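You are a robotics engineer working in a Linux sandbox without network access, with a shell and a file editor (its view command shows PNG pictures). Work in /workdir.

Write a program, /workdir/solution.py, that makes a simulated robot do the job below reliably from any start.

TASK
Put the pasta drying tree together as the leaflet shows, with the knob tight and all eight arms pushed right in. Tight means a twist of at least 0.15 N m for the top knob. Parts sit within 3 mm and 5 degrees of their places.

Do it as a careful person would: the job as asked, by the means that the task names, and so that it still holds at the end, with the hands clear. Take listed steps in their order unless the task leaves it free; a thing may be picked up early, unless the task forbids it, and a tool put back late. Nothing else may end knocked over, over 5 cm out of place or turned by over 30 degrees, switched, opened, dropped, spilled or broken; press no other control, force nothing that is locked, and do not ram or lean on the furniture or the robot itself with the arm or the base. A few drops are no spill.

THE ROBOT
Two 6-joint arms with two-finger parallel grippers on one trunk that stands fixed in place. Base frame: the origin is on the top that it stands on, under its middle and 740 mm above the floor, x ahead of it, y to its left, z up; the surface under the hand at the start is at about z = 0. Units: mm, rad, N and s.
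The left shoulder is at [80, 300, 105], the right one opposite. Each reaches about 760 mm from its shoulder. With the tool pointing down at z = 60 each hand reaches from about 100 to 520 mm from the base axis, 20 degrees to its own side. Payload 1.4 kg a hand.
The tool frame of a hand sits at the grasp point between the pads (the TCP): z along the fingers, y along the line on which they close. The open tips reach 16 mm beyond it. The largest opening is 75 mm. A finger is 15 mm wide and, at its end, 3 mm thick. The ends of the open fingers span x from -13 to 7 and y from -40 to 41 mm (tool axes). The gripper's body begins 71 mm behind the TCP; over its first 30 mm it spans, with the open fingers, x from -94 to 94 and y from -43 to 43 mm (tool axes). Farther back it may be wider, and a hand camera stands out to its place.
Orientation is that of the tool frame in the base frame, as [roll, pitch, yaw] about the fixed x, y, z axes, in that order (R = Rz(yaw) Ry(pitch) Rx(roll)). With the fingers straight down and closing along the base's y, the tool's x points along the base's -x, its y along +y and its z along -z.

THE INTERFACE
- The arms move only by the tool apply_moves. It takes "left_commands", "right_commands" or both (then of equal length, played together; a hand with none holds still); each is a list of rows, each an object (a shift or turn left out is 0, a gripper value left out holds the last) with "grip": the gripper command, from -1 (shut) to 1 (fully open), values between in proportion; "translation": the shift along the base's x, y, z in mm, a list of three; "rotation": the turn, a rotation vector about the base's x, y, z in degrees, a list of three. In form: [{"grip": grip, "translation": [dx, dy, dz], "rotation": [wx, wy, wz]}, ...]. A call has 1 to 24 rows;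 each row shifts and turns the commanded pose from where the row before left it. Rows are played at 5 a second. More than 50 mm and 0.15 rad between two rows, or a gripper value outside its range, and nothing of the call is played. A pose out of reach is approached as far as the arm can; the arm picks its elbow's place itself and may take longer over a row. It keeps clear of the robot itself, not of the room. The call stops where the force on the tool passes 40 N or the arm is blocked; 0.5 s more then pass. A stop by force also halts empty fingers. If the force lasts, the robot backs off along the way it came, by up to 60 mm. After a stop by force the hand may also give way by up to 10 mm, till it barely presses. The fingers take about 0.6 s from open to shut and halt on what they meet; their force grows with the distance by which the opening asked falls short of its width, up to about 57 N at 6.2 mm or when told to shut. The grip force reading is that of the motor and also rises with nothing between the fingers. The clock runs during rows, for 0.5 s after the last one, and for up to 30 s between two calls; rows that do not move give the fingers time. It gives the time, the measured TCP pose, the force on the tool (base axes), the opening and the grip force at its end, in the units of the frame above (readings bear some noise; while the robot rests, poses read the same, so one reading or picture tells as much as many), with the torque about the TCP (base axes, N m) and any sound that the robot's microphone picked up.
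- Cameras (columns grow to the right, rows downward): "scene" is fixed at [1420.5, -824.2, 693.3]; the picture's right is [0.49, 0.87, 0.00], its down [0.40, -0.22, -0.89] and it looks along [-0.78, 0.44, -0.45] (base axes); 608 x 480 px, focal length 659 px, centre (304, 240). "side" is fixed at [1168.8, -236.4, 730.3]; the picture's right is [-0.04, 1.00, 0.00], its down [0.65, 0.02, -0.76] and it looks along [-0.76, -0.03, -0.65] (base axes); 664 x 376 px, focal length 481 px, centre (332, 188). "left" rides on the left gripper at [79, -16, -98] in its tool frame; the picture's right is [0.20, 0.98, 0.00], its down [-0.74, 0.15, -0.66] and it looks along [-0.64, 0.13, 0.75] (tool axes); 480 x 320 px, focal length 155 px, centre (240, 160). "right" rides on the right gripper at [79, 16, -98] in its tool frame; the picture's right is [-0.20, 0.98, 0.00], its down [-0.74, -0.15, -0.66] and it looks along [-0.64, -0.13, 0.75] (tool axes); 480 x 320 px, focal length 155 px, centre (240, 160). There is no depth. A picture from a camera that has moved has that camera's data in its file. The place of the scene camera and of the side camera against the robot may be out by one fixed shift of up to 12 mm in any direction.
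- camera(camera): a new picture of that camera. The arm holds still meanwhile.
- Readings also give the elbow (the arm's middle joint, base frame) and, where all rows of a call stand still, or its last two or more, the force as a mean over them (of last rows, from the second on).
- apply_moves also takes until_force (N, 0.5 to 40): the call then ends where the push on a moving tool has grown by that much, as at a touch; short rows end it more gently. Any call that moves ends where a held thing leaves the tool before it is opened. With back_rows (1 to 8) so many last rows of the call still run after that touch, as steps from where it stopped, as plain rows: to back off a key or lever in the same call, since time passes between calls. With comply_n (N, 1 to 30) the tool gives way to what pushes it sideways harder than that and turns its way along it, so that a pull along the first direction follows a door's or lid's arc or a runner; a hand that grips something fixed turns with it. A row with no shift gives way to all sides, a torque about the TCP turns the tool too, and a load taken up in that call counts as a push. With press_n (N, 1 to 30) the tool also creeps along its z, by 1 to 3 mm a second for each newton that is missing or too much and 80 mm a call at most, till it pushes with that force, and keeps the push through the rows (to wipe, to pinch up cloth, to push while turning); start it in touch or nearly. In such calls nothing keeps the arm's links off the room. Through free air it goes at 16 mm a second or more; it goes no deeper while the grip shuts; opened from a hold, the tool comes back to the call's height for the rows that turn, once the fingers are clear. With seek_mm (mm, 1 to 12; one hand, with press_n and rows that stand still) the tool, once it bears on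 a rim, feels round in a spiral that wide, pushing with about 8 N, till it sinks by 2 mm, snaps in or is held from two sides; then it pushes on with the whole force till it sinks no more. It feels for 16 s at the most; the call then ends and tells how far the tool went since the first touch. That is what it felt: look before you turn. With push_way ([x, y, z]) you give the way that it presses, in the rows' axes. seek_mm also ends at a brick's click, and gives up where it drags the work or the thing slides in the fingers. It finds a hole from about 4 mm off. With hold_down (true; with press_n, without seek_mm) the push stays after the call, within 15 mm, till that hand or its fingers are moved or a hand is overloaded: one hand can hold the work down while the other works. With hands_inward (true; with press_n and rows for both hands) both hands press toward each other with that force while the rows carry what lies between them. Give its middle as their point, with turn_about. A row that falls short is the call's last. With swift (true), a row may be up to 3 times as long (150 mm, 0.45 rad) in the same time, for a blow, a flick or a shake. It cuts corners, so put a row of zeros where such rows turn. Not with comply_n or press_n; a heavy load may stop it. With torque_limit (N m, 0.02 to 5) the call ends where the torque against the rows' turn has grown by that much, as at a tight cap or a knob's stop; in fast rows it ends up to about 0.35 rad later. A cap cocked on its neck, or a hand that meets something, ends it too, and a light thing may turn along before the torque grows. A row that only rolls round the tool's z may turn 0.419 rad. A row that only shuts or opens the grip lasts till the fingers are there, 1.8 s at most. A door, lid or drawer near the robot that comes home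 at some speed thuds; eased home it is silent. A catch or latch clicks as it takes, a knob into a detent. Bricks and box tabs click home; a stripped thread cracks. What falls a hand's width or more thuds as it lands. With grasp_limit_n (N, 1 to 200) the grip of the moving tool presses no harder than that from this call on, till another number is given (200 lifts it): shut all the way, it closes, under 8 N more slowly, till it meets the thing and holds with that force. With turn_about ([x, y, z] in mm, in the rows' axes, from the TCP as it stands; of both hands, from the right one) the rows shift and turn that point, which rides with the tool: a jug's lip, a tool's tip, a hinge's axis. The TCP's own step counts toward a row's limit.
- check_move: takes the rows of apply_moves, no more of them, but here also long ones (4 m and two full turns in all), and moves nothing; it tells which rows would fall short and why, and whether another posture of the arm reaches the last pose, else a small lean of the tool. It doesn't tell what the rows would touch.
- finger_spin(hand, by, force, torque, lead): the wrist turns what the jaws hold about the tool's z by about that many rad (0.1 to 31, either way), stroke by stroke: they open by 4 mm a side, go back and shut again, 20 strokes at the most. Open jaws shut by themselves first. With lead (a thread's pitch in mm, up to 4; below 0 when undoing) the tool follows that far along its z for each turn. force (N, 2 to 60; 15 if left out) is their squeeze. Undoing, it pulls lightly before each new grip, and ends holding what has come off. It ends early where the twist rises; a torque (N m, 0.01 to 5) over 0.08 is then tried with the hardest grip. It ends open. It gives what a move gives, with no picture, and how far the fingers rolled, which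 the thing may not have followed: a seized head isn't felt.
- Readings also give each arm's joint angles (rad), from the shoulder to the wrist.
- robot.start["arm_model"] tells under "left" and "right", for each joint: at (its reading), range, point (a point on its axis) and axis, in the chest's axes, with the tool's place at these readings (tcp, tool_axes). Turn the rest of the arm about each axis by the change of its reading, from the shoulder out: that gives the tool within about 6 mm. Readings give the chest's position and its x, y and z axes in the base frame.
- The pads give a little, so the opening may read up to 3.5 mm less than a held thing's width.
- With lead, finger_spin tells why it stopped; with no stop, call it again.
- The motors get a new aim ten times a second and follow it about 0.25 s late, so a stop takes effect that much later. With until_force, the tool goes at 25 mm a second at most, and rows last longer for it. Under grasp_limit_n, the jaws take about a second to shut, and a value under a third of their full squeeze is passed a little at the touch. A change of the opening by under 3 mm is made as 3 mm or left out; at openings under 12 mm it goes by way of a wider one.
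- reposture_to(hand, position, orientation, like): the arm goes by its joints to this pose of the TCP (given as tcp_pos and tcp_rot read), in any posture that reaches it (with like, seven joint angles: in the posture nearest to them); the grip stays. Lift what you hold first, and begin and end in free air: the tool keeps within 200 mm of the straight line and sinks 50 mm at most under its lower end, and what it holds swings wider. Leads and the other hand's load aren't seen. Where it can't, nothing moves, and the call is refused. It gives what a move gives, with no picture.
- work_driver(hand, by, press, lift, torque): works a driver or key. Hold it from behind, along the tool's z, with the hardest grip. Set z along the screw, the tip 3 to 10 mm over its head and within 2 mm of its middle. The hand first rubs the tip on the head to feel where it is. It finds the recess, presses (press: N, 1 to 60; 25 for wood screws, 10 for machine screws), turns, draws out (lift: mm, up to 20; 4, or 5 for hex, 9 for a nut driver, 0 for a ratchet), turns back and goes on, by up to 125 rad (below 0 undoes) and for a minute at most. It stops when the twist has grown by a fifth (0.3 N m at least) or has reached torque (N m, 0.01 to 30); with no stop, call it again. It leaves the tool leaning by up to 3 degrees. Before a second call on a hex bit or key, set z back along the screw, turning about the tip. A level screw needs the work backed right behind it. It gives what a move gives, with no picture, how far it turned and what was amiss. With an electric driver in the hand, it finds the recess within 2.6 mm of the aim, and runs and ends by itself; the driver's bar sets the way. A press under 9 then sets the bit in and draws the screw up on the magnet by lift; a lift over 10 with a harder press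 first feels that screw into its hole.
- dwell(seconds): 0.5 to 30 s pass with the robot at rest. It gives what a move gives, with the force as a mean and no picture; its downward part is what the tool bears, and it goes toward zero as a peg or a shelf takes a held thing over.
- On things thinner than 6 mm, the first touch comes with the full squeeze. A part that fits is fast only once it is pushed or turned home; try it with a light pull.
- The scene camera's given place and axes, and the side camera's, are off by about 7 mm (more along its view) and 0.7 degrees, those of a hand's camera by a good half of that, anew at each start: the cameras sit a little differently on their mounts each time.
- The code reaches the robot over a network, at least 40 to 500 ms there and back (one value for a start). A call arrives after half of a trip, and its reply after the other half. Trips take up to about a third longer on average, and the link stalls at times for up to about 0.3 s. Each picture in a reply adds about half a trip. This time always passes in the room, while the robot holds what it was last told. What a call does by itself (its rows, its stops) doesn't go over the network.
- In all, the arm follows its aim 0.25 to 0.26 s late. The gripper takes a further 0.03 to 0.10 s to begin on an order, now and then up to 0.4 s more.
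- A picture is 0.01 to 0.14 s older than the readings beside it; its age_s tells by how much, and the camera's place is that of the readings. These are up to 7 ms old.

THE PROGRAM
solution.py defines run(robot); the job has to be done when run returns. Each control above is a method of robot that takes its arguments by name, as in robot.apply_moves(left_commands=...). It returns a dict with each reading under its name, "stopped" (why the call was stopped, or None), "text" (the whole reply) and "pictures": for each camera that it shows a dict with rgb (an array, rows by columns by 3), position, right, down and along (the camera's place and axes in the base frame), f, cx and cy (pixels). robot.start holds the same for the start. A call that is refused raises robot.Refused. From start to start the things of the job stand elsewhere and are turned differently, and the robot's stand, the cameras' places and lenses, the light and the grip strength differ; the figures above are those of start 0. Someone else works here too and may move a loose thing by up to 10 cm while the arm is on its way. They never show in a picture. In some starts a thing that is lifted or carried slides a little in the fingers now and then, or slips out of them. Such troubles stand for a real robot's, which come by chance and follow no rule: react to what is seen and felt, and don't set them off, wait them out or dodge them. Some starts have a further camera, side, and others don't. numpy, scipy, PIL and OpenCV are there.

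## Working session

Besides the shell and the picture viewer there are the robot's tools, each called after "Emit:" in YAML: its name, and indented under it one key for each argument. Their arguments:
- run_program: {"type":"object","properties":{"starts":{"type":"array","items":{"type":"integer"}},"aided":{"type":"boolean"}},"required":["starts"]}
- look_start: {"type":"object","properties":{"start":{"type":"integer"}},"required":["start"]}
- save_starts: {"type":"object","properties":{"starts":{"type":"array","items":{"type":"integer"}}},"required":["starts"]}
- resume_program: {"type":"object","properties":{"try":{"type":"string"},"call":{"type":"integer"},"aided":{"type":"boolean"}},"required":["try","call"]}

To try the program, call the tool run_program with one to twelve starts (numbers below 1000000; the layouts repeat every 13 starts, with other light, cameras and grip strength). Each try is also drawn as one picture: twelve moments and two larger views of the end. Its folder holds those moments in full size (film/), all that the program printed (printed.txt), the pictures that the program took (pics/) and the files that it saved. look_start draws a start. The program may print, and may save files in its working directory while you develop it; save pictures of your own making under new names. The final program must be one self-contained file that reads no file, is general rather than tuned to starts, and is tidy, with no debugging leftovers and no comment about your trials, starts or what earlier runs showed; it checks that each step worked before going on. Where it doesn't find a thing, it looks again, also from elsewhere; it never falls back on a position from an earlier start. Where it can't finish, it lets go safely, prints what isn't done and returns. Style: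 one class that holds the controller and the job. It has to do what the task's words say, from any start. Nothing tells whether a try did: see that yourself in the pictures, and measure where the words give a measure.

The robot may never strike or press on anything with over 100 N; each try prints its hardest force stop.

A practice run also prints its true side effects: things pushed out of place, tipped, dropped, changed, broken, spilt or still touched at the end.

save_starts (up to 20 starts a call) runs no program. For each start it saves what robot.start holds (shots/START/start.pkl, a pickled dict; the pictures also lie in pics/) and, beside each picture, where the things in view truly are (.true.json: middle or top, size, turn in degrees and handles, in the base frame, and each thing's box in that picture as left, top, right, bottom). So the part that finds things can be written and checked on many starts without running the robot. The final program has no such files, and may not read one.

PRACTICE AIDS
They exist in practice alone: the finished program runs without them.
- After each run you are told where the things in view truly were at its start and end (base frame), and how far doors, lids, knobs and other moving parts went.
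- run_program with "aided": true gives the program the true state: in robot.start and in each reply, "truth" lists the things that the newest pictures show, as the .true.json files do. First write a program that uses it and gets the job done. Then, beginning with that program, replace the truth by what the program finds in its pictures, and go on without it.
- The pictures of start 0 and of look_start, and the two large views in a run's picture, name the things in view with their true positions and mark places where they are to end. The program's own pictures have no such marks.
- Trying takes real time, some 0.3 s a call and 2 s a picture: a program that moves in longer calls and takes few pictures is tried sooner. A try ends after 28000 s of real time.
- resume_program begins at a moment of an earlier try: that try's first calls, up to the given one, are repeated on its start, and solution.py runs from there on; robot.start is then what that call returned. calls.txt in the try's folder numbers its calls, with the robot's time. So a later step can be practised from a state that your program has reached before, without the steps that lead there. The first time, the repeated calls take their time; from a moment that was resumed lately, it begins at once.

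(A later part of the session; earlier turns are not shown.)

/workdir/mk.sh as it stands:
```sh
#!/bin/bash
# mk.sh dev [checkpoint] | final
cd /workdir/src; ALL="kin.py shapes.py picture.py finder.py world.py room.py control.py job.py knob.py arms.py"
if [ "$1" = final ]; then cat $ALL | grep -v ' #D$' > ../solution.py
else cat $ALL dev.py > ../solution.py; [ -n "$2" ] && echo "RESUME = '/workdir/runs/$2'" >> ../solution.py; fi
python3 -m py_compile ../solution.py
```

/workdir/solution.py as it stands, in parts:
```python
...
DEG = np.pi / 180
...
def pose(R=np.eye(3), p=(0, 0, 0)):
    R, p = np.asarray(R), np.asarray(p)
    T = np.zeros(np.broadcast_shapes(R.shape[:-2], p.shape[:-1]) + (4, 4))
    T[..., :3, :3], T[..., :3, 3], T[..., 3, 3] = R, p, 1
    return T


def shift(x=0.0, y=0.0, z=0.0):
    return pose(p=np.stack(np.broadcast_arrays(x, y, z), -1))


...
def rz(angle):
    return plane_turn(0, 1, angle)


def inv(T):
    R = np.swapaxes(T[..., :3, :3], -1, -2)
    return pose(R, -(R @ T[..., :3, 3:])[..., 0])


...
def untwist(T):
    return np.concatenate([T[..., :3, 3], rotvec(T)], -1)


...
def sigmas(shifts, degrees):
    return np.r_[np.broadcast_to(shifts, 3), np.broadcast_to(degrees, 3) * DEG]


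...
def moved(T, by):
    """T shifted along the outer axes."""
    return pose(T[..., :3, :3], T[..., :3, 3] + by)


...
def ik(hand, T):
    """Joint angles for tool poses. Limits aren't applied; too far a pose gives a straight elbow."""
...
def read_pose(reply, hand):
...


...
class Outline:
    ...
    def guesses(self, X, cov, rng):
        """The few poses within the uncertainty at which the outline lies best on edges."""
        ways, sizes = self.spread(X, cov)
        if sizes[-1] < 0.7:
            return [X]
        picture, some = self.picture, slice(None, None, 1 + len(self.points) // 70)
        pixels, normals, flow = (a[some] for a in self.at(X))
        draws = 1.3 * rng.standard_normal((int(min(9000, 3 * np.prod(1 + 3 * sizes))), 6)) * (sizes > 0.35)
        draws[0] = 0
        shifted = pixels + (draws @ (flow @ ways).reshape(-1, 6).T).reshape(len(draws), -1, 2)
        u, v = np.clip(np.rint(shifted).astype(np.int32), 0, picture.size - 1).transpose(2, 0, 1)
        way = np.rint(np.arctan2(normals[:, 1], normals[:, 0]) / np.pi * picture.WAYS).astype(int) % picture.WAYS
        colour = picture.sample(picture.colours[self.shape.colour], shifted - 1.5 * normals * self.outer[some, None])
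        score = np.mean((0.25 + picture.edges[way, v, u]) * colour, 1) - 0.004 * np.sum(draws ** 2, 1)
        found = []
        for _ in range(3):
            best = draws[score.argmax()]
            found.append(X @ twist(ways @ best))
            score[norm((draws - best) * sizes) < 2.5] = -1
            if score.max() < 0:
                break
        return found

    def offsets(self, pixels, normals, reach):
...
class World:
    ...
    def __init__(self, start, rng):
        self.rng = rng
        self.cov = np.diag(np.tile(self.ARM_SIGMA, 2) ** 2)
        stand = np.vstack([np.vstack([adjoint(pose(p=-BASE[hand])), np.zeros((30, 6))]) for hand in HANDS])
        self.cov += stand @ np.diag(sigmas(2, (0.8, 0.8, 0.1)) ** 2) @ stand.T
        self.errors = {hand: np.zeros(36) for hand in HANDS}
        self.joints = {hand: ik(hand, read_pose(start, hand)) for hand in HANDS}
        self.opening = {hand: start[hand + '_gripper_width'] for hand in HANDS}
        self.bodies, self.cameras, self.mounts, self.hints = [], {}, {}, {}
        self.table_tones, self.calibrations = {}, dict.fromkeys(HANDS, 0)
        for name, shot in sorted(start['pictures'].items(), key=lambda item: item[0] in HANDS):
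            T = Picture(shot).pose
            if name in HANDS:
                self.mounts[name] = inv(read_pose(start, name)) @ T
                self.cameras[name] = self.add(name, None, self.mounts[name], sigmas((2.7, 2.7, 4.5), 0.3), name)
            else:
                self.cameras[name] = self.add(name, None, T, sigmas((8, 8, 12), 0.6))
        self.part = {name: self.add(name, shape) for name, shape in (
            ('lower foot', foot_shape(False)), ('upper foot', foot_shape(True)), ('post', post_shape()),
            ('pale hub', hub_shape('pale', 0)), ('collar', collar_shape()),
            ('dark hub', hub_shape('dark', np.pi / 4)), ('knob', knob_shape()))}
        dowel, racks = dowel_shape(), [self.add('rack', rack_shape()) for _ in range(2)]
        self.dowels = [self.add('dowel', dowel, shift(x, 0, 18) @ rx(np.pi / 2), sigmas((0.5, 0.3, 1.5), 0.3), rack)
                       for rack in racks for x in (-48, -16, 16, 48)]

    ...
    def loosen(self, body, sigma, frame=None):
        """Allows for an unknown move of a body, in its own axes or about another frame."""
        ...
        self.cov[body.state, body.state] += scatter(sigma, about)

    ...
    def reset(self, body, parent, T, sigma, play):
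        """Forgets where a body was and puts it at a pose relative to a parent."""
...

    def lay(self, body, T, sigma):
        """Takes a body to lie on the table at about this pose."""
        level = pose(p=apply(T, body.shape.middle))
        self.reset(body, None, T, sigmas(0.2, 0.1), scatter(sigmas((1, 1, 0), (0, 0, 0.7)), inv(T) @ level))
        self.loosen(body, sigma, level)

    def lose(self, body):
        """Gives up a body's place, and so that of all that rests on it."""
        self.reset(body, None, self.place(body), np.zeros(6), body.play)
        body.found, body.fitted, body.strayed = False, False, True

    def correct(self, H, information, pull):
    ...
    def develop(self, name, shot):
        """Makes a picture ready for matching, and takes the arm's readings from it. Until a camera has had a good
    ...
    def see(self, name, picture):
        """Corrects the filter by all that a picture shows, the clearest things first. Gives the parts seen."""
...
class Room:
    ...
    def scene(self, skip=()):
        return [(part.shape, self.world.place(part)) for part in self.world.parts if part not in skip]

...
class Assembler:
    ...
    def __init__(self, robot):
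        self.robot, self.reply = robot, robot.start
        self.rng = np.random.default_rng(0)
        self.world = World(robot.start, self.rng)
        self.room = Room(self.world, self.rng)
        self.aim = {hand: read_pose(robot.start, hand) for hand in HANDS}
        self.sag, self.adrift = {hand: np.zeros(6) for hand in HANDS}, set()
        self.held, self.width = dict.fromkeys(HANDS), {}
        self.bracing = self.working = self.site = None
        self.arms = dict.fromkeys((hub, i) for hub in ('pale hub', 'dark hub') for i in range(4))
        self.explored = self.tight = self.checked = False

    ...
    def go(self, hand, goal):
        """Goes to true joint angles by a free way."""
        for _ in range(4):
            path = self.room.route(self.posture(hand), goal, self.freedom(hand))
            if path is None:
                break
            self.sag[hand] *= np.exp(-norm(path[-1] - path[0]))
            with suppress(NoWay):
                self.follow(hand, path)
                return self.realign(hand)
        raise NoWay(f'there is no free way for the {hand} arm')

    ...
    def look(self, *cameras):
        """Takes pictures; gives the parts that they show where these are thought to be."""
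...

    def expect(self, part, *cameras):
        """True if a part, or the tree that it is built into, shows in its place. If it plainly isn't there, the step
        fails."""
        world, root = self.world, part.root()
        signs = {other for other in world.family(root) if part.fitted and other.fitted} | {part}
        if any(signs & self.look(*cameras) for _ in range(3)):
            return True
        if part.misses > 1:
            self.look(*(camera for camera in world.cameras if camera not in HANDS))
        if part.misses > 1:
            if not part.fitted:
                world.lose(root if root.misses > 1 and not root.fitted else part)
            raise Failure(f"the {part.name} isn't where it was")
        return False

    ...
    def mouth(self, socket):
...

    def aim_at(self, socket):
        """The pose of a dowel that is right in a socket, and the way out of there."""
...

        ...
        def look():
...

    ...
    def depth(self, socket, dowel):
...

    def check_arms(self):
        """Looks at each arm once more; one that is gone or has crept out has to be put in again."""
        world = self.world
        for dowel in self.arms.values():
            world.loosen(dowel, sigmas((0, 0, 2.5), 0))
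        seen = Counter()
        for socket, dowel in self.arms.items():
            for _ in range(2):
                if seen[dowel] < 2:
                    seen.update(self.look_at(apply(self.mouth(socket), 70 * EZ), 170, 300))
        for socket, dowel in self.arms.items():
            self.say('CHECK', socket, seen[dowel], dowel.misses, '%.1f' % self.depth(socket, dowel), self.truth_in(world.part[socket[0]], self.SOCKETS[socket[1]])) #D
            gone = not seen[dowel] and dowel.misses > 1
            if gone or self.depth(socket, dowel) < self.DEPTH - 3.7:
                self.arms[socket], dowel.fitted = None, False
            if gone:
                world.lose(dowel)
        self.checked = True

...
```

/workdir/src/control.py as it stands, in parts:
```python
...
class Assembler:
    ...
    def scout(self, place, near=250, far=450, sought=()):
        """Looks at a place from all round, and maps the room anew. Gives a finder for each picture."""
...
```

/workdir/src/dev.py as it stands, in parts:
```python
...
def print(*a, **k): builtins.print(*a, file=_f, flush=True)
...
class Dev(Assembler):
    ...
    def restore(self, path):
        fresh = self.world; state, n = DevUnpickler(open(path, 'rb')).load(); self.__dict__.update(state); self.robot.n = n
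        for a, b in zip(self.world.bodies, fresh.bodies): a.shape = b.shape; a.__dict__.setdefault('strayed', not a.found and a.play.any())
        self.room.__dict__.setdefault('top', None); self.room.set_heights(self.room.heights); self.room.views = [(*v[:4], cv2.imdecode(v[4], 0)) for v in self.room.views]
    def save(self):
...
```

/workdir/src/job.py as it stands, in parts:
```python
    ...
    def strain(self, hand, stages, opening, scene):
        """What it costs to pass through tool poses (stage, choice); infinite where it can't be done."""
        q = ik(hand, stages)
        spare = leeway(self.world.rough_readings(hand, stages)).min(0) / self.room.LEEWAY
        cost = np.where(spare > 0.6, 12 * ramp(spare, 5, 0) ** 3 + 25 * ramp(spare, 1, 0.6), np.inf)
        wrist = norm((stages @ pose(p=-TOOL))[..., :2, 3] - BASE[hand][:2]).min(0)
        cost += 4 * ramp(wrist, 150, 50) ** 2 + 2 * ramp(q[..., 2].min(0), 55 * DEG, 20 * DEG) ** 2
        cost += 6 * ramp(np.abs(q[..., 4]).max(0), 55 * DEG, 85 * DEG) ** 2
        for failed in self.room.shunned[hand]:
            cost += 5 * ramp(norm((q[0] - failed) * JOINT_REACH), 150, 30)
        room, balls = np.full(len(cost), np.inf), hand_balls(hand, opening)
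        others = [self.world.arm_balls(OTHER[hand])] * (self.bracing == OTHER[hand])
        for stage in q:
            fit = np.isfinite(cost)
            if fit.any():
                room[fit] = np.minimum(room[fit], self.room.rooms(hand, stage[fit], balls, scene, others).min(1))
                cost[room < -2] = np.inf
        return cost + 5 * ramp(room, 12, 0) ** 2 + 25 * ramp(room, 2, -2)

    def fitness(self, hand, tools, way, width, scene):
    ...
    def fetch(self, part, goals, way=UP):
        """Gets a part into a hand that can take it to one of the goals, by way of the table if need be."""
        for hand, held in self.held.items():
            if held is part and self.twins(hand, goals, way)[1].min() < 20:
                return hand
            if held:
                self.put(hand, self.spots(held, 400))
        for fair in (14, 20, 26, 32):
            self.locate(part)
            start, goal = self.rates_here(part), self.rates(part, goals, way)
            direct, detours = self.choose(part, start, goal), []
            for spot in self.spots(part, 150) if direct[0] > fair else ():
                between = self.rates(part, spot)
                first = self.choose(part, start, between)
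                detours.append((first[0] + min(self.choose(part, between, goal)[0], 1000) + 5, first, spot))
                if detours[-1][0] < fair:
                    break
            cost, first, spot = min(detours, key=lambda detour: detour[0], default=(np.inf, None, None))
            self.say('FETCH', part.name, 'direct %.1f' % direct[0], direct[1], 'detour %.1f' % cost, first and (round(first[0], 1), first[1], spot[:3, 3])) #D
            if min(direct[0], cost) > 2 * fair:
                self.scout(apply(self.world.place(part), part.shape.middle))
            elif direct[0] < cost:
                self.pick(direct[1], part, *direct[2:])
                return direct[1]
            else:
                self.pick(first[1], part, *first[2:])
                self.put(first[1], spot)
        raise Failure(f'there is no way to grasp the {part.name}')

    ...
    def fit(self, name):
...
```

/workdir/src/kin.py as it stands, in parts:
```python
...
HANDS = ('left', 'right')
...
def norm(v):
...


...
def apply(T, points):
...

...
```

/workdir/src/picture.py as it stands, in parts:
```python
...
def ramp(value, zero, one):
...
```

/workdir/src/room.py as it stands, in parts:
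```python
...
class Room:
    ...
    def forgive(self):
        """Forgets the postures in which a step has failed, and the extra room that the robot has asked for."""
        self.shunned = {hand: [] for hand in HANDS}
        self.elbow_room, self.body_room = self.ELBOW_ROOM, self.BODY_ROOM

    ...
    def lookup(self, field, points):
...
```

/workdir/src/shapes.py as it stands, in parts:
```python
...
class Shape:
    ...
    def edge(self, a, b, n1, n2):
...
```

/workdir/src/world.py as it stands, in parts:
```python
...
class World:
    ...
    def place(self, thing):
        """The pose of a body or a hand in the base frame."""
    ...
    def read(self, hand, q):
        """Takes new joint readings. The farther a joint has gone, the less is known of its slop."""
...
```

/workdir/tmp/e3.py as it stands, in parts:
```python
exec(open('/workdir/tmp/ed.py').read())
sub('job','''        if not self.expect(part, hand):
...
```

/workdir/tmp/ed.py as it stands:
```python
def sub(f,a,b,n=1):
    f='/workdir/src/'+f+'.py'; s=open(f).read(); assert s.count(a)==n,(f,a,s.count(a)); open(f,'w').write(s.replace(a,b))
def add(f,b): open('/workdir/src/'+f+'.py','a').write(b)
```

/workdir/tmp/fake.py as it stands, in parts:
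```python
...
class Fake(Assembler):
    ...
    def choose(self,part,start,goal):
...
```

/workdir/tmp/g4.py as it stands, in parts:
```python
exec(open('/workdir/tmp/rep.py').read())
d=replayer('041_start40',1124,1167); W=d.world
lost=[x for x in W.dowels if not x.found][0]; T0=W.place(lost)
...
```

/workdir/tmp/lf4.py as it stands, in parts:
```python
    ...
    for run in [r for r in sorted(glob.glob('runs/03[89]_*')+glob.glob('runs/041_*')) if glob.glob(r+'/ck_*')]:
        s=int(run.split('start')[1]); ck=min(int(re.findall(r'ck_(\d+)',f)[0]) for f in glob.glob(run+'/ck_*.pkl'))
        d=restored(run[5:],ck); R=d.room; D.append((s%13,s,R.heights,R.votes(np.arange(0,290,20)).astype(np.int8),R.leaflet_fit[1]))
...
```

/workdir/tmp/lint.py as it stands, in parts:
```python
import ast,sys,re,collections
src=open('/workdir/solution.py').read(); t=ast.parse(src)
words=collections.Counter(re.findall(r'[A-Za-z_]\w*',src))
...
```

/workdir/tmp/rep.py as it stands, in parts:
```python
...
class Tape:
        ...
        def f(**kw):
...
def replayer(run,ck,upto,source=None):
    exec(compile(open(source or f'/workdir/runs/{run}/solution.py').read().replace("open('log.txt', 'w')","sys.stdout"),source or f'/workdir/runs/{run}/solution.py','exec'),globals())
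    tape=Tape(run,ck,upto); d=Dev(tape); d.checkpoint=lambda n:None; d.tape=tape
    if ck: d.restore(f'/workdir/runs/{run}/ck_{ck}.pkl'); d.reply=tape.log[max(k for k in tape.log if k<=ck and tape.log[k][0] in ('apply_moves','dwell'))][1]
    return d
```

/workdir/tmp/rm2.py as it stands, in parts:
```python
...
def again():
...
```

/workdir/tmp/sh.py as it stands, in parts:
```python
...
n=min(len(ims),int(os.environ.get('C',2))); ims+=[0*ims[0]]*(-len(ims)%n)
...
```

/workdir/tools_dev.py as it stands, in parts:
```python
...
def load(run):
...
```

```bash
cd /workdir && python3 - <<'EOF'
exec(open('tmp/ed.py').read())
sub('room','< 185','< 210')
sub('room','''        """Forgets the postures in which a step has failed, and the extra room that the robot has asked for."""
        self.shunned = {hand: [] for hand in HANDS}
''','''        """Forgets the postures in which a step has failed, the extra room that the robot has asked for, and the slack
        that a tight grasp has been allowed."""
        self.shunned, self.slack = {hand: [] for hand in HANDS}, 0
''')
sub('job','cost[room < -2] = np.inf','cost[room < -2 - self.room.slack] = np.inf')
sub('job','25 * ramp(room, 2, -2)\n','25 * ramp(room, 2, -2) + 8 * ramp(room, -2, -10)\n')
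sub('job','''                self.scout(apply(self.world.place(part), part.shape.middle))
''','''                self.scout(apply(self.world.place(part), part.shape.middle))
                self.room.slack = min(self.room.slack + 1, 8)
''')
sub('dev',"self.room.__dict__.setdefault('top', None)","self.room.__dict__.setdefault('top', None); self.room.__dict__.setdefault('slack', 0); [a.__dict__.setdefault('haunts', False) for a in self.world.bodies]")
EOF
grep -n -B2 -A3 "doesn't show" runs/041_start48/log.txt | cut -c1-190 | head -48; grep -c "doesn't show" runs/03[89]_*/log.txt runs/041_*/log.txt | grep -v ":0"
```

```text
198-[558 #151 t=1372] FETCH dowel direct 5.2 left detour inf None
199-[558 #151 t=1372] TAKE left dowel [  0.     4.    -0.    69.29  69.29 -69.29] [-46.84  27.39  94.07  58.39  -0.25 -27.65]
200:[565 #156 t=1391] FAILURE the dowel doesn't show
201-[565 #156 t=1391] STEP push in arm 1 2
202-[572 #160 t=1405] PAIR ('pale hub', 1) 4 6.0 [ 6.  9.  6.  8.  4. 17.  7. 13.]
203-[572 #160 t=1405] FETCH dowel direct 6.0 left detour inf None
204-[572 #160 t=1405] TAKE left dowel [ -0.     7.73  -2.07  58.11  58.11 -75.74] [-50.48  15.1  109.52  42.31  -7.97 -30.35]
205:[579 #165 t=1428] FAILURE the dowel doesn't show
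206-[579 #165 t=1428] STEP push in arm 1 3
207-[586 #169 t=1438] PAIR ('pale hub', 1) 4 7.5 [ 6.  9.  6. 14.  4. 11.  7. 13.]
208-[586 #169 t=1438] FETCH dowel direct 7.5 left detour inf None
209-[586 #169 t=1438] TAKE left dowel [  0.     6.93  -4.    46.73  46.73 -80.93] [-55.05   5.21 124.41  25.1  -17.27 -31.9 ]
210:[593 #174 t=1460] FAILURE the dowel doesn't show
211-[593 #174 t=1460] STEP push in arm 1 4
212-[600 #178 t=1471] PAIR ('pale hub', 1) 6 6.1 [ 6.  9.  6. 14.  4. 11.  7. 13.]
213-[600 #178 t=1471] FETCH dowel direct 6.1 left detour inf None
--
232-[659 #198 t=1589] FETCH dowel direct 5.5 left detour inf None
233-[659 #198 t=1589] TAKE left dowel [  0.     4.    -0.    69.29  69.29 -69.29] [-46.86  27.39  94.03  58.37  -0.29 -27.59]
234:[667 #203 t=1611] FAILURE the dowel doesn't show
235-[667 #203 t=1611] STEP push in arm 2 2
236-[674 #207 t=1626] PAIR ('pale hub', 3) 4 6.7 [ 6.  6.  8.  4. 17.  7. 13.]
237-[674 #207 t=1626] FETCH dowel direct 6.7 left detour inf None
238-[674 #207 t=1626] TAKE left dowel [  0.     7.73  -2.07  58.11  58.11 -75.74] [-50.49  15.07 109.54  42.24  -7.98 -30.26]
239:[681 #212 t=1645] FAILURE the dowel doesn't show
240-[681 #212 t=1645] STEP push in arm 2 3
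241-[688 #216 t=1656] PAIR ('pale hub', 3) 7 5.7 [ 6.  6.  8.  4. 17.  7. 13.]
242-[688 #216 t=1656] FETCH dowel direct 5.7 left detour inf None
--
262-[740 #238 t=1786] FETCH dowel direct 4.8 right detour inf None
263-[740 #238 t=1786] TAKE right dowel [ -1.95   7.26  -2.74  63.09 -48.41  90.11] [ 71.45  20.06 112.16  32.91  20.55 -89.28]
264:[750 #243 t=1826] FAILURE the dowel doesn't show
265-[750 #243 t=1826] STEP push in arm 3 2
266-[758 #247 t=1844] PAIR ('pale hub', 2) 3 3.7 [ 6.  6.  4. 17.  7. 13.]
267-[758 #247 t=1844] FETCH dowel direct 3.7 right detour inf None
--
288-[807 #269 t=1961] FETCH dowel direct 6.4 right detour inf None
289-[807 #269 t=1961] TAKE right dowel [ -2.06   7.7   -0.7   75.98 -58.3   82.91] [ 64.6   17.17 110.96  36.28   3.75 -95.95]
290:[817 #274 t=1993] FAILURE the dowel doesn't show
291-[817 #274 t=1993] STEP push in arm 4 2
292-[825 #278 t=2009] PAIR ('pale hub', 0) 5 7.1 [ 6.  7. 17.  7. 13.]
293-[825 #278 t=2009] FETCH dowel direct 7.1 right detour inf None
runs/038_start24/log.txt:2
runs/039_start29/log.txt:1
runs/039_start30/log.txt:1
runs/041_start45/log.txt:1
runs/041_start48/log.txt:7
```

```bash
cd /workdir && cat > tmp/d1.py <<'EOF'
exec(open('/workdir/tools_dev.py').read())
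import re
for run in ('041_start48','039_start29','039_start30','038_start24'):
    d=pickle.load(open(f'/workdir/runs/{run}/log.pkl','rb'))
    for l in open(f'/workdir/runs/{run}/log.txt'):
        if "doesn't show" in l:
            k=int(re.findall(r'#(\d+)',l)[0]); print(run,l.strip()[-30:],k)
            for s in d['shots'][k-5:k]:
                c=s['camera'][:3,3]; ds=sorted((norm(T[:3,3]-c),n,fit) for n,T,seen,fit in s['parts'] if n in('dowel','rack'))[:5]
                print('     ',s['cam'],*[(n[0],fit and (float(fit[0]),fit[1])) for _,n,fit in ds])
EOF
./py tmp/d1.py | head -34;  K=1.6 C=2 ./py tmp/sh.py 041_start48 152 161 170 239 >/dev/null
```

```text
041_start48 FAILURE the dowel doesn't show 156
      left ('d', (0.32, 317)) ('d', (0.99, 243)) ('d', (0.86, 280)) ('r', (0.73, 1138)) ('d', (0.87, 308))
      left ('d', (0.32, 322)) ('d', (0.98, 243)) ('d', (0.83, 281)) ('r', (0.74, 1136)) ('d', (0.88, 308))
      left ('d', (0.32, 323)) ('d', (0.98, 243)) ('d', (0.86, 279)) ('r', (0.74, 1147)) ('d', (0.88, 308))
      scene ('d', (0.73, 218)) ('d', (0.89, 212)) ('r', (0.88, 823)) ('d', (0.91, 204)) ('d', (0.96, 192))
      side ('d', (0.86, 128)) ('d', (0.94, 129)) ('d', (0.84, 126)) ('d', (0.86, 123)) ('r', (0.85, 502))
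041_start48 FAILURE the dowel doesn't show 165
      left ('d', (0.33, 300)) ('d', (0.99, 264)) ('d', (0.87, 289)) ('r', (0.77, 1172)) ('d', (0.94, 309))
      left ('d', (0.3, 300)) ('d', (0.98, 264)) ('d', (0.85, 289)) ('r', (0.76, 1158)) ('d', (0.95, 309))
      left ('d', (0.29, 300)) ('d', (0.98, 265)) ('d', (0.86, 289)) ('r', (0.77, 1157)) ('d', (0.93, 309))
      scene ('d', (0.72, 218)) ('d', (0.88, 212)) ('r', (0.87, 820)) ('d', (0.9, 204)) ('d', (0.96, 190))
      side ('d', (0.86, 128)) ('d', (0.93, 129)) ('d', (0.84, 126)) ('d', (0.79, 123)) ('r', (0.85, 504))
041_start48 FAILURE the dowel doesn't show 174
      left ('d', (0.33, 254)) ('d', (0.98, 240)) ('d', (0.84, 269)) ('r', (0.77, 1045)) ('d', (0.91, 287))
      left ('d', (0.35, 254)) ('d', (0.97, 240)) ('d', (0.84, 269)) ('r', (0.77, 1038)) ('d', (0.91, 289))
      left ('d', (0.37, 254)) ('d', (0.96, 240)) ('d', (0.87, 268)) ('r', (0.78, 1033)) ('d', (0.9, 287))
      scene ('d', (0.74, 218)) ('d', (0.87, 212)) ('r', (0.86, 820)) ('d', (0.87, 202)) ('d', (0.96, 190))
      side ('d', (0.85, 128)) ('d', (0.93, 129)) ('d', (0.83, 126)) ('d', (0.77, 123)) ('r', (0.84, 504))
041_start48 FAILURE the dowel doesn't show 203
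      left ('d', (0.3, 331)) ('d', (0.94, 243)) ('d', None) ('r', (0.67, 879)) ('d', (0.84, 304))
      left ('d', (0.33, 331)) ('d', (0.93, 244)) ('d', None) ('r', (0.68, 883)) ('d', (0.84, 304))
      left ('d', (0.33, 333)) ('d', (0.95, 244)) ('d', None) ('r', (0.67, 887)) ('d', (0.86, 304))
      scene ('d', (0.73, 218)) ('d', (0.86, 212)) ('r', (0.85, 821)) ('d', (0.86, 204)) ('d', (0.97, 192))
      side ('d', (0.84, 128)) ('d', (0.93, 129)) ('d', (0.84, 126)) ('d', (0.85, 123)) ('r', (0.87, 502))
041_start48 FAILURE the dowel doesn't show 212
      left ('d', (0.39, 317)) ('d', (0.95, 265)) ('r', (0.74, 894)) ('d', (0.92, 313)) ('d', None)
      left ('d', (0.37, 317)) ('d', (0.95, 265)) ('r', (0.72, 890)) ('d', (0.91, 313)) ('d', None)
      left ('d', (0.37, 316)) ('d', (0.95, 265)) ('r', (0.73, 894)) ('d', (0.92, 312)) ('d', None)
      scene ('d', (0.74, 218)) ('d', (0.87, 212)) ('r', (0.87, 824)) ('d', (0.89, 204)) ('d', (0.96, 192))
      side ('d', (0.84, 128)) ('d', (0.91, 129)) ('d', (0.82, 126)) ('d', (0.79, 123)) ('r', (0.84, 502))
041_start48 FAILURE the dowel doesn't show 243
      right ('d', None) ('d', None) ('d', (0.27, 302)) ('d', (0.8, 227)) ('r', (0.6, 487))
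      right ('d', None) ('d', None) ('d', (0.27, 307)) ('d', (0.72, 231)) ('r', (0.6, 538))
      right ('d', None) ('d', None) ('d', (0.27, 306)) ('d', (0.69, 231)) ('r', (0.59, 535))
```

View /workdir/tmp/m.png

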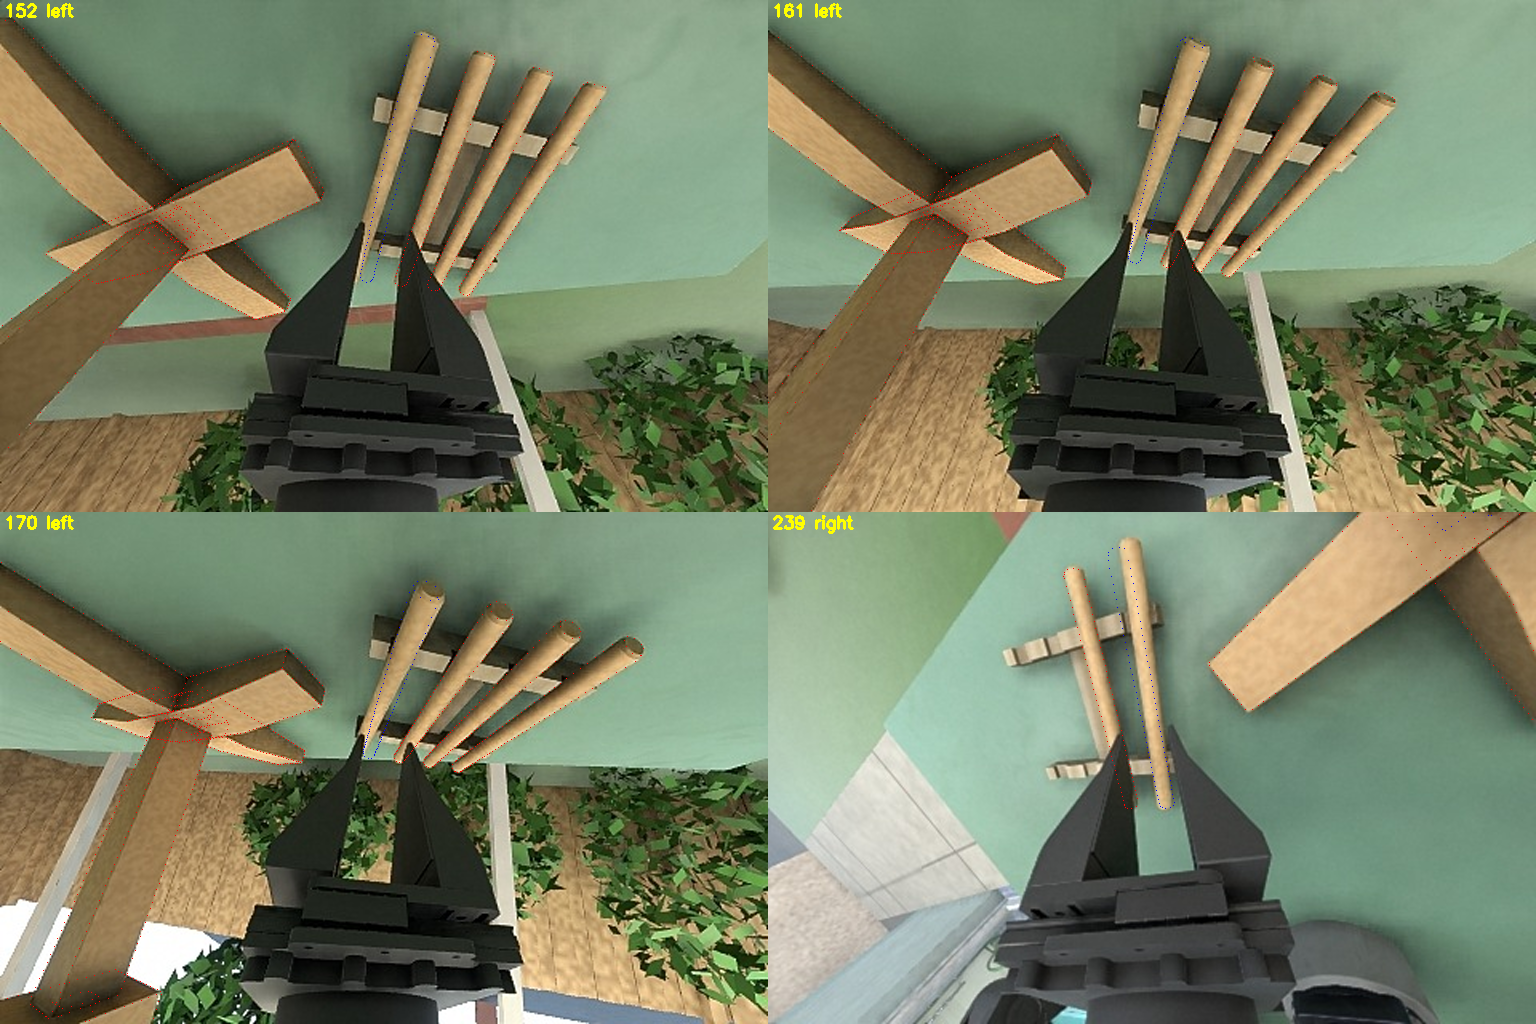

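```bash
cd /workdir && python3 - <<'EOF'
exec(open('tmp/ed.py').read())
sub('control','''        """True if a part, or the tree that it is built into, shows in its place. If it plainly isn't there, the step
        fails."""''','''        """True if a part, or the tree that it is built into, shows in its place; a dowel may lie askew there. If it
        plainly isn't there, the step fails."""''')
sub('control','''        if any(signs & self.look(*cameras) for _ in range(3)):
            return True
        if part.misses > 1:
            self.look(*(camera for camera in world.cameras if camera not in HANDS))
''','''        for _ in range(3):
            if signs & self.look(*cameras):
                return True
            if part in world.dowels:
                world.loosen(part, sigmas((2.5, 2.5, 1), (2, 2, 0)))
        if part.misses > 1:
            self.look(*self.overheads)
''')
sub('control','''        self.aim = {hand: read_pose''','''        self.overheads = [camera for camera in self.world.cameras if camera not in HANDS]
        self.aim = {hand: read_pose''')
sub('control','''        """Goes to true joint angles by a free way."""
''','''        """Goes to true joint angles by a free way; if the tree is missed at its place, it is looked for first."""
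        foot = self.world.part['lower foot']
        if foot.fitted and not foot.known:
            self.look(*self.overheads)
''')
sub('world','''        """Gives up a body's place, and so that of all that rests on it."""
        self.reset(body, None, self.place(body), np.zeros(6), body.play)
        body.found, body.fitted, body.strayed = False, False, True
''','''        """Gives up a body's place, and so that of all that rests on it. If it rested on another, it may still be
        there, and stays an obstacle until it is found."""
        body.haunts = isinstance(body.parent, Body)
        self.reset(body, None, self.place(body), np.zeros(6), body.play)
        body.found, body.fitted, body.strayed = False, False, True
''')
sub('world','''        level = pose(p=apply(T, body.shape.middle))
''','''        level, body.haunts = pose(p=apply(T, body.shape.middle)), False
''')
sub('room','''        return [(part.shape, self.world.place(part)) for part in self.world.parts if part not in skip]''','''        parts = self.world.parts + [body for body in self.world.bodies if body.haunts]
        return [(part.shape, self.world.place(part)) for part in parts if part not in skip]''')
sub('arms','''        """Looks at each arm once more; one that is gone or has crept out has to be put in again."""''','''        """Looks at each arm once more. It may have swung in its socket; if it is gone or has crept out, it has to be
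        put in again."""''')
sub('arms','''            for _ in range(2):
                if seen[dowel] < 2:
''','''            for _ in range(4):
                if seen[dowel] < 2:
                    world.loosen(dowel, sigmas(0, (2, 0.5, 0)), self.mouth(socket) @ shift(z=-8))
''')
sub('dev',"[a.__dict__.setdefault('haunts', False) for a in self.world.bodies]","[a.__dict__.setdefault('haunts', False) for a in self.world.bodies]")
EOF
./mk.sh dev; cat > tmp/g5.py <<'EOF'
exec(open('/workdir/tmp/rep.py').read())
def shots(d,ks):
    t=d.tape
    for k in ks:
        s=t.shots[sorted(t.shots)[k-1]]; n=s['n']; r=t.log[max(j for j in t.log if j<n and t.log[j][0]=='apply_moves')][1]
        for h in HANDS: d.world.read(h,ik(h,read_pose(r,h))); d.world.opening[h]=r[h+'_gripper_width']
        yield s['cam'],d.world.develop(s['cam'],dict(s,rgb=cv2.imread(t.files[k-1])[...,::-1].copy()))
S='/workdir/solution.py'
if 1:
    d=replayer('041_start40',1112,1124,S); W=d.world; x=d.arms['pale hub',0]
    for dw in d.arms.values(): W.loosen(dw,sigmas((0,0,2.5),0))
    for c,p in shots(d,range(336,341)):
        W.loosen(x,sigmas(0,(2,.5,0)),d.mouth(('pale hub',0))@shift(z=-8)); W.see(c,p); print(W.fits.get(x),d.depth(('pale hub',0),x),untwist(inv(d.aim_at(('pale hub',0))[0])@W.place(x))*U)
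    for ck,ks in ((558,range(152,155)),(572,range(161,164)),(740,range(239,242))):
        import re; ck=max(k for k in (int(re.findall(r'ck_(\d+)',f)[0]) for f in glob.glob('runs/041_start48/ck_*')) if k<=ck)
        d=replayer('041_start48',ck,9999,S); W=d.world; x=W.dowels[4 if ck<700 else 3]; T0=x.pose
        for c,p in shots(d,ks):
            seen=x in W.see(c,p); print(ck,W.fits.get(x),untwist(inv(T0)@x.pose)*U)
            if not seen: W.loosen(x,sigmas((2.5,2.5,1),(2,2,0)))
    for mv in ((0,0,0),(50,0,30),(-30,40,-20),(60,-60,10),(0,25,45),(20,10,5)):
        d=replayer('041_start40',1112,1124,S); W=d.world; f=W.part['lower foot']; T0=W.place(f); f.pose=moved(T0@rz(mv[2]*DEG),(*mv[:2],0)); f.misses=2
        for c,p in shots(d,range(341,345)):
            if c not in HANDS: W.see(c,p); print(mv,c,f.known,untwist(inv(T0)@W.place(f))*U,W.events[:2])
EOF
./py tmp/g5.py | cut -c1-200
```

```text
(0.65, 340) 15.616517583215753 [ 3.91  1.76  1.26 -1.4   2.74  0.  ]
(0.68, 330) 15.67042166446214 [ 3.99  0.25  1.23 -0.27  2.81  0.02]
(0.97, 32) 15.609768138757616 [ 3.86  0.93  1.29 -0.78  2.7   0.01]
(0.98, 84) 15.655562871193993 [ 3.84  0.49  1.25 -0.44  2.7   0.02]
(0.6, 93) 15.694320138374067 [ 3.83 -0.88  1.21  0.58  2.69  0.05]
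558 (0.32, 317) [ 0.01 -0.    0.   -0.    0.   -0.  ]
558 (0.98, 264) [-4.95  0.04  0.25 -1.58 -4.91  0.03]
558 (0.97, 264) [-5.02  0.15  0.35 -1.66 -5.    0.03]
565 (0.33, 300) [ 0. -0. -0.  0.  0. -0.]
565 (0.95, 279) [-4.77  0.45  0.47 -0.18 -4.44  0.02]
565 (0.96, 280) [-4.83  0.41  0.51 -0.17 -4.54  0.01]
740 None [-0. -0. -0.  0. -0. -0.]
740 None [-0. -0. -0.  0. -0. -0.]
740 None [-0. -0. -0.  0. -0. -0.]
(0, 0, 0) scene True [-0.2   0.35  0.   -0.   -0.   -0.07] []
(0, 0, 0) side True [-0.29  0.28  0.    0.   -0.   -0.1 ] []
(50, 0, 30) scene False [-40.22 -24.83  -0.05   0.    -0.    30.7 ] [('nudged', 'dowel', (0.59, 124), (0.9, 124), array([ 4.87,  9.34,  8.75, -0.72,  3.02, -1.4 ]))]
(50, 0, 30) side True [ -0.45  -0.47   0.17   0.02  -0.13 179.6 ] [('found', 'lower foot', 0.71, True, array([373.14, -95.88, 164.68]))]
(-30, 40, -20) scene False [ 34.35 -10.84  -0.04  -0.    -0.   -10.77] [('nudged', 'dowel', (0.52, 153), (0.94, 166), array([ -1.58, -21.91,  -3.11,  -3.15,  -1.49,   4.55])), ('nudged', 'dowel', (0.4
(-30, 40, -20) side True [-0.11 -0.32 -0.04  0.   -0.   -0.31] [('nudged', 'post', (0.2, 112), (0.87, 116), array([13.39,  6.34,  0.85,  0.83, -1.96,  1.55])), ('nudged', 'upper foot', (0.28, 194), (0
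(60, -60, 10) scene False [-83.03  17.99   0.03   0.     0.     9.99] []
(60, -60, 10) side True [-0.9  -0.15  0.18  0.08  0.03 -0.15] [('found', 'lower foot', 0.86, True, array([381.08, -96.11, 164.56]))]
(0, 25, 45) scene False [ 11.26 -16.34  -0.04   0.     0.    43.22] [('nudged', 'dowel', (0.18, 122), (0.94, 106), array([ -7.68,  -8.58, -22.75,  -1.25,  -5.8 ,   1.78])), ('nudged', 'dowel', (0.13, 
(0, 25, 45) side False [ 11.66 -19.91  -0.04   0.     0.    41.32] []
(20, 10, 5) scene True [ 1.44  0.29 -0.03  0.    0.    1.58] [('nudged', 'lower foot', (0.16, 141), (0.79, 159), array([ 7.85, 16.36,  0.01,  0.  ,  0.  , -5.15])), ('nudged', 'upper foot', (0.3, 331)
(20, 10, 5) side True [-0.42  0.26 -0.03  0.   -0.   -0.15] []
```

```bash
cd /workdir && for f in runs/03[4689]_*/log.txt runs/041_*/log.txt; do awk -v f=${f:5:11} '/STEP/{step=$0; sub(/.*STEP /,"",step)} /event .* found .* True/{print f, $3, step, "|", $5,$7,$8,$9,$10,$11,$12,$13,$14} /has moved|isn.t where/{print f,$3,step,"|",$5,$6,$7,$8,$9}' $f; done | cut -c1-140 | awk '{k=$1; c[k]++; if(c[k]<=3) print}' | head -50
```

```text
034_start0/ t=433] fit the collar 3 | the post isn't where it
034_start0/ t=446] fit the collar 4 | scene lower foot 0.95 True [355.86 64.36 151.11] 
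034_start10 t=460] fit the collar 1 | the collar isn't where it
034_start10 t=507] fit the collar 2 | the collar isn't where it
034_start10 t=554] fit the collar 3 | the collar isn't where it
034_start2/ t=545] fit the knob 1 | the post isn't where it
034_start5/ t=771] fit the knob 1 | the post isn't where it
034_start7/ t=244] fit the pale hub 1 | the pale hub isn't where
034_start7/ t=411] fit the collar 1 | the collar isn't where it
034_start7/ t=474] fit the collar 3 | the collar isn't where it
034_start9/ t=1456] push in arm 2 1 | the dowel has moved 
034_start9/ t=1490] push in arm 2 2 | the dowel has moved 
034_start9/ t=2382] push in arm 8 3 | side lower foot 0.77 True [ 270.3 -162.17 164.2
039_start27 t=829] fit the knob 1 | the knob isn't where it
039_start30 t=119] fit the upper foot 1 | scene upper foot 0.96 True [341.62 -30.32 15. ]
039_start32 t=472] fit the collar 1 | the collar isn't where it
039_start34 t=642] fit the knob 1 | right knob 0.93 True [ 60.56 110.84 17.5 ]
039_start34 t=642] fit the knob 1 | the knob has moved 
041_start41 t=355] fit the collar 1 | right collar 0.95 True [ 197.34 -228.02 15. ]
041_start41 t=355] fit the collar 1 | the collar has moved 
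041_start48 t=767] fit the knob 1 | left knob 0.9 True [117.25 195.15 17.5 ] 
```

```bash
cd /workdir && python3 - <<'EOF'
exec(open('tmp/ed.py').read())
sub('job','''                detours.append((first[0] + min(self.choose(part, between, goal)[0], 1000) + 5, first, spot))
''','''                extra = 5 + 4 * ramp(self.room.lookup(self.room.top, spot[None, :2, 3])[0], 200, 60)
                detours.append((first[0] + min(self.choose(part, between, goal)[0], 1000) + extra, first, spot))
''')
sub('job','''        """Gets a part into a hand that can take it to one of the goals, by way of the table if need be."""''','''        """Gets a part into a hand that can take it to one of the goals. If need be it is laid down on the way, best
        far from the table's edge."""''')
EOF
./mk.sh dev; cat tmp/fake.py | head -70; nproc; free -g | head -2
```

```text
"""Kinematic dry run: real survey pictures replayed, then perfect motion and sight."""
import sys,os,time,pickle,traceback
exec(open('/workdir/tools_dev.py').read())
exec(compile(''.join(open(f'/workdir/src/{f}.py').read() for f in ('control','job','knob','arms')),'asm','exec'))
def surveyed(s):
    L=load(f'031_start{s}' if s!=4 else '011_start4')
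    class R: start=L['start']; Refused=KeyError
    d=Fake(R); W=d.world; c=f'/workdir/tmp/map{s}.npz'
    for cam in W.cameras:
        p=W.develop(cam,L['start']['pictures'][cam]); W.see(cam,p)
        if cam not in HANDS: d.room.note(cam,p)
    for sh in sorted(L['shots'][:-10],key=lambda sh:sh['cam'] in HANDS)+L['shots'][-10:]:
        p=replay(W,sh); W.see(sh['cam'],p)
        if sh['cam'] not in HANDS or any(sh is x for x in L['shots'][-10:]): d.room.note(sh['cam'],p)
    d.room.remap(); d.explored=True
    if s==6: W.lay(W.part['knob'],shift(-146,61),sigmas(1,1))
    for h in HANDS: d.aim[h]=fk(h,W.joints[h])
    return d
class Fake(Assembler):
    TRIES=2
    t=0; verbose=False; least=99
    def say(self,*a):
        if self.verbose or a[0] in ('FETCH','FAILURE','site','TIGHTEN','arc','first turn','PAIR') : self.out.append(a)
        if self.verbose: print('[%.0f]'%self.t,*a,flush=True)
    def true(self,n): return ''
    def truth_in(self,*a): return ''
    def call(self,name,**k): return self.reply
    def play(self,hand,commands,vetted=True):
        self.t+=0.2*len(commands)+0.8*np.ceil(len(commands)/24)
        self.world.joints[hand]=commands[-1]; self.aim[hand]=fk(hand,commands[-1])
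        k=self.world.part['knob']; self.reply=dict(self.reply); self.reply[hand+'_moment']=[0,0,0.9*(k.fitted and k.pose[2,3]<292)]; self.reply[OTHER[hand]+'_moment']=[0,0,0]
        if leeway(commands).min()<1.2*DEG: self.out.append(('LIMIT',hand,np.round(commands[leeway(commands).argmin()]/DEG)))
    def effort(self,hand,q): return 0*q
    def track(self,hand,r): return r
    def settle(self,hand,T,*a,**k): self.t+=5.5; self.world.joints[hand]=self.world.readings_for(hand,T); self.aim[hand]=fk(hand,self.world.joints[hand])
    ease=settle
    def take(self,hand,part,grasp,width,*a): self.w=width; super().take(hand,part,grasp,width,*a)
    def screw(self,*a): self.w=34; super().screw(*a)
    def grip(self,hand,o,force=200): self.t+=2; self.world.opening[hand]=o or self.w; return o or self.w
    def look(self,*cams):
        self.t+=0.6*len(cams); W=self.world
        for h,d in self.held.items():
            if d and d.name=='dowel' and getattr(self,'sock',None):
                X=inv(self.mouth(self.sock))@W.place(d); deep=85-X[2,3]
                if deep>17 and norm(X[:2,3])<5: f=W.part['lower foot']; f.pose=moved(f.pose,-(deep-17)*self.mouth(self.sock)[:3,2])
        return set(W.parts)
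    def chart(self,c,p): self.out.append(('chart',c)); return self.look(c)
    def snap(self,c): return None
    def scout(self,place,*a):
        super().scout(place,*a); R=self.room
        if place[0]<50: R.set_heights(R.heights*(norm(R.cells-place[:2])>140)*(norm(R.cells-[-60,60])>130))
    def choose(self,part,start,goal):
        r=Assembler.choose(part,start,goal); h=r[1]; t=part.shape.grasps[2]+start[h][0]+goal[h][0]; b=t.argmin(); self.split=(h,round(start[h][0][b],1),round(goal[h][0][b],1),{k:(round(start[k][0].min(),1),round(goal[k][0].min(),1)) for k in HANDS}); return r
    def fetch(self,part,goals,way=Assembler.UP):
        if self.verbose and not any(self.held.values()): self.choose(part,self.rates_here(part),self.rates(part,goals,way)); self.say('SPLIT',self.split,self.world.place(part)[:3,3].round())
        return super().fetch(part,goals,way)
    def plant(self,hand,socket): self.sock=socket; super().plant(hand,socket); self.sock=None
    def watch(self,*a):
        c=super().watch(*a)
        if len(c)<2: self.out.append(('unwatched',self.held[c[0]].name))
        return c
def brief(a):
    if a[0]=='FETCH': return f"{a[1]}:{a[3][0]}{a[2][6:]}"+(f"/{a[4][7:]}" if a[5] else '')
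    if a[0]=='site': return 'site %d %d %d'%a[2:5]+str([n[0] for n in a[5] if n[1]>.5])
    if a[0]=='chart': return 'c'+a[1][0]
    if a[0]=='PAIR': return 'P%s%d<%d %s'%(a[1][0][0],a[1][1],a[2],'%d'%a[4].max())
    return ' '.join('%.1f'%x if isinstance(x,float) else str(x) for x in a)
if __name__=='__main__':
    np.set_printoptions(legacy='1.25')
    for s in [int(a) for a in sys.argv[1:] if a!='-v'] or (0,1,2,3,4,5,6,7,8,9,10,11,25):
2
               total        used        free      shared  buff/cache   available
Mem:               3           0           3           0           0           3
```

```bash
cd /workdir && (timeout 560 ./py tmp/fake.py 0 1 2 3 4 5 6 > tmp/f1.txt 2>&1 & timeout 560 ./py tmp/fake.py 25 7 8 9 10 11 > tmp/f2.txt 2>&1; wait); cat tmp/f1.txt tmp/f2.txt | sed 's/P[pd][0-3]<[0-7] [0-9]*[ ,;|]*//g; s/dowel:/d/g' | cut -c1-520
```

```text
== 0 cpu 131 robot 1588 site 335 -40 90[] | lower foot:r 4.3 | upper foot:r 4.5 | post:r 6.6 | pale hub:r 17.6/11.6 | pale hub:r 1.4 | collar:l 6.1 | dark hub:r 11.7 | knob:l inf/10.8 | knob:r 1.7 | first turn 12 | TIGHTEN left 23 -11.6 | TIGHTEN right 22 -12.8 | arc 22 | dl 6.7 | dl 5.5 | dr 7.1 | dr 8.6 | dl 5.9 | unwatched dowel | dl 5.2 | dr 12.2 | dr 9.2 | cr | cr
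== 1 cpu 167 robot 1138 site 410 -100 59[] | lower foot:r 4.4 | upper foot:r 4.7 | post:r 4.1 | pale hub:r 12.3 | collar:r 5.9 | dark hub:r 6.4 | knob:l inf/17.6 | knob:r 1.3 | first turn 13 | TIGHTEN left 23 -4.7 | TIGHTEN right 23 6.1 | arc 23 | dl 3.3 | dr 4.8 | dl 5.9 | unwatched dowel | dr 7.3 | dl 5.1 | dl 7.1 | dr 9.9 | dr 8.3 | cr | cr
== 2 cpu 121 robot 1118 site 395 -85 150[] | lower foot:r 4.6 | upper foot:r 4.8 | unwatched upper foot | post:r 4.5 | pale hub:r 9.6 | collar:l inf/12.2 | collar:r 2.3 | dark hub:r 7.2 | knob:r 2.1 | first turn 12 | TIGHTEN left 24 -5.7 | TIGHTEN right 22 -3.4 | arc 24 | dl 3.5 | dl 6.7 | dr 4.6 | dr 11.2 | dl 3.9 | dl 6.8 | dr 5.0 | dr 8.6 | cl | cl
== 25 cpu 394 robot 1604 site 410 -130 59[] | lower foot:r 4.5 | upper foot:r 4.6 | post:r 5.2 | pale hub:r 12.9 | collar:l inf/13.8 | collar:l 2.7 | dark hub:r 40.2/45.6 | cr | cr | cr | cr | dark hub:r 40.2/45.4 | cr | cr | cr | cr | dark hub:r 40.2/45.2 | knob:l inf/75.3 | cl | cl | cl | cl | knob:l inf/18.6 | knob:r 2.0 | first turn 12 | TIGHTEN left 23 -4.9 | TIGHTEN right 23 4.6 | arc 23 | dr 8.6 | dl 5.7 | dr 8.7 | unwatched dowel | dl 7.7 | dr 6.0 | dl 5.9 | dr 14.5/48.1 | dr 10.0 | cr | cr
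== 7 cpu 109 robot 1102 site 395 -115 59[] | lower foot:r 5.2 | upper foot:r 5.3 | post:r 4.0 | pale hub:r 11.3 | collar:r 6.1 | dark hub:r 10.7 | knob:r 6.9 | first turn 7 | TIGHTEN left 23 -4.8 | TIGHTEN right 22 4.3 | arc 23 | dl 4.4 | dr 6.5 | dl 5.4 | dr 9.2 | dl 4.2 | dr 7.0 | dr 13.0 | dr 8.3 | cr | cr
```

```bash
cd /workdir && pkill -f fake.py; ./mk.sh dev && cp -r src bak/src_042
```

```text
(no output)
```

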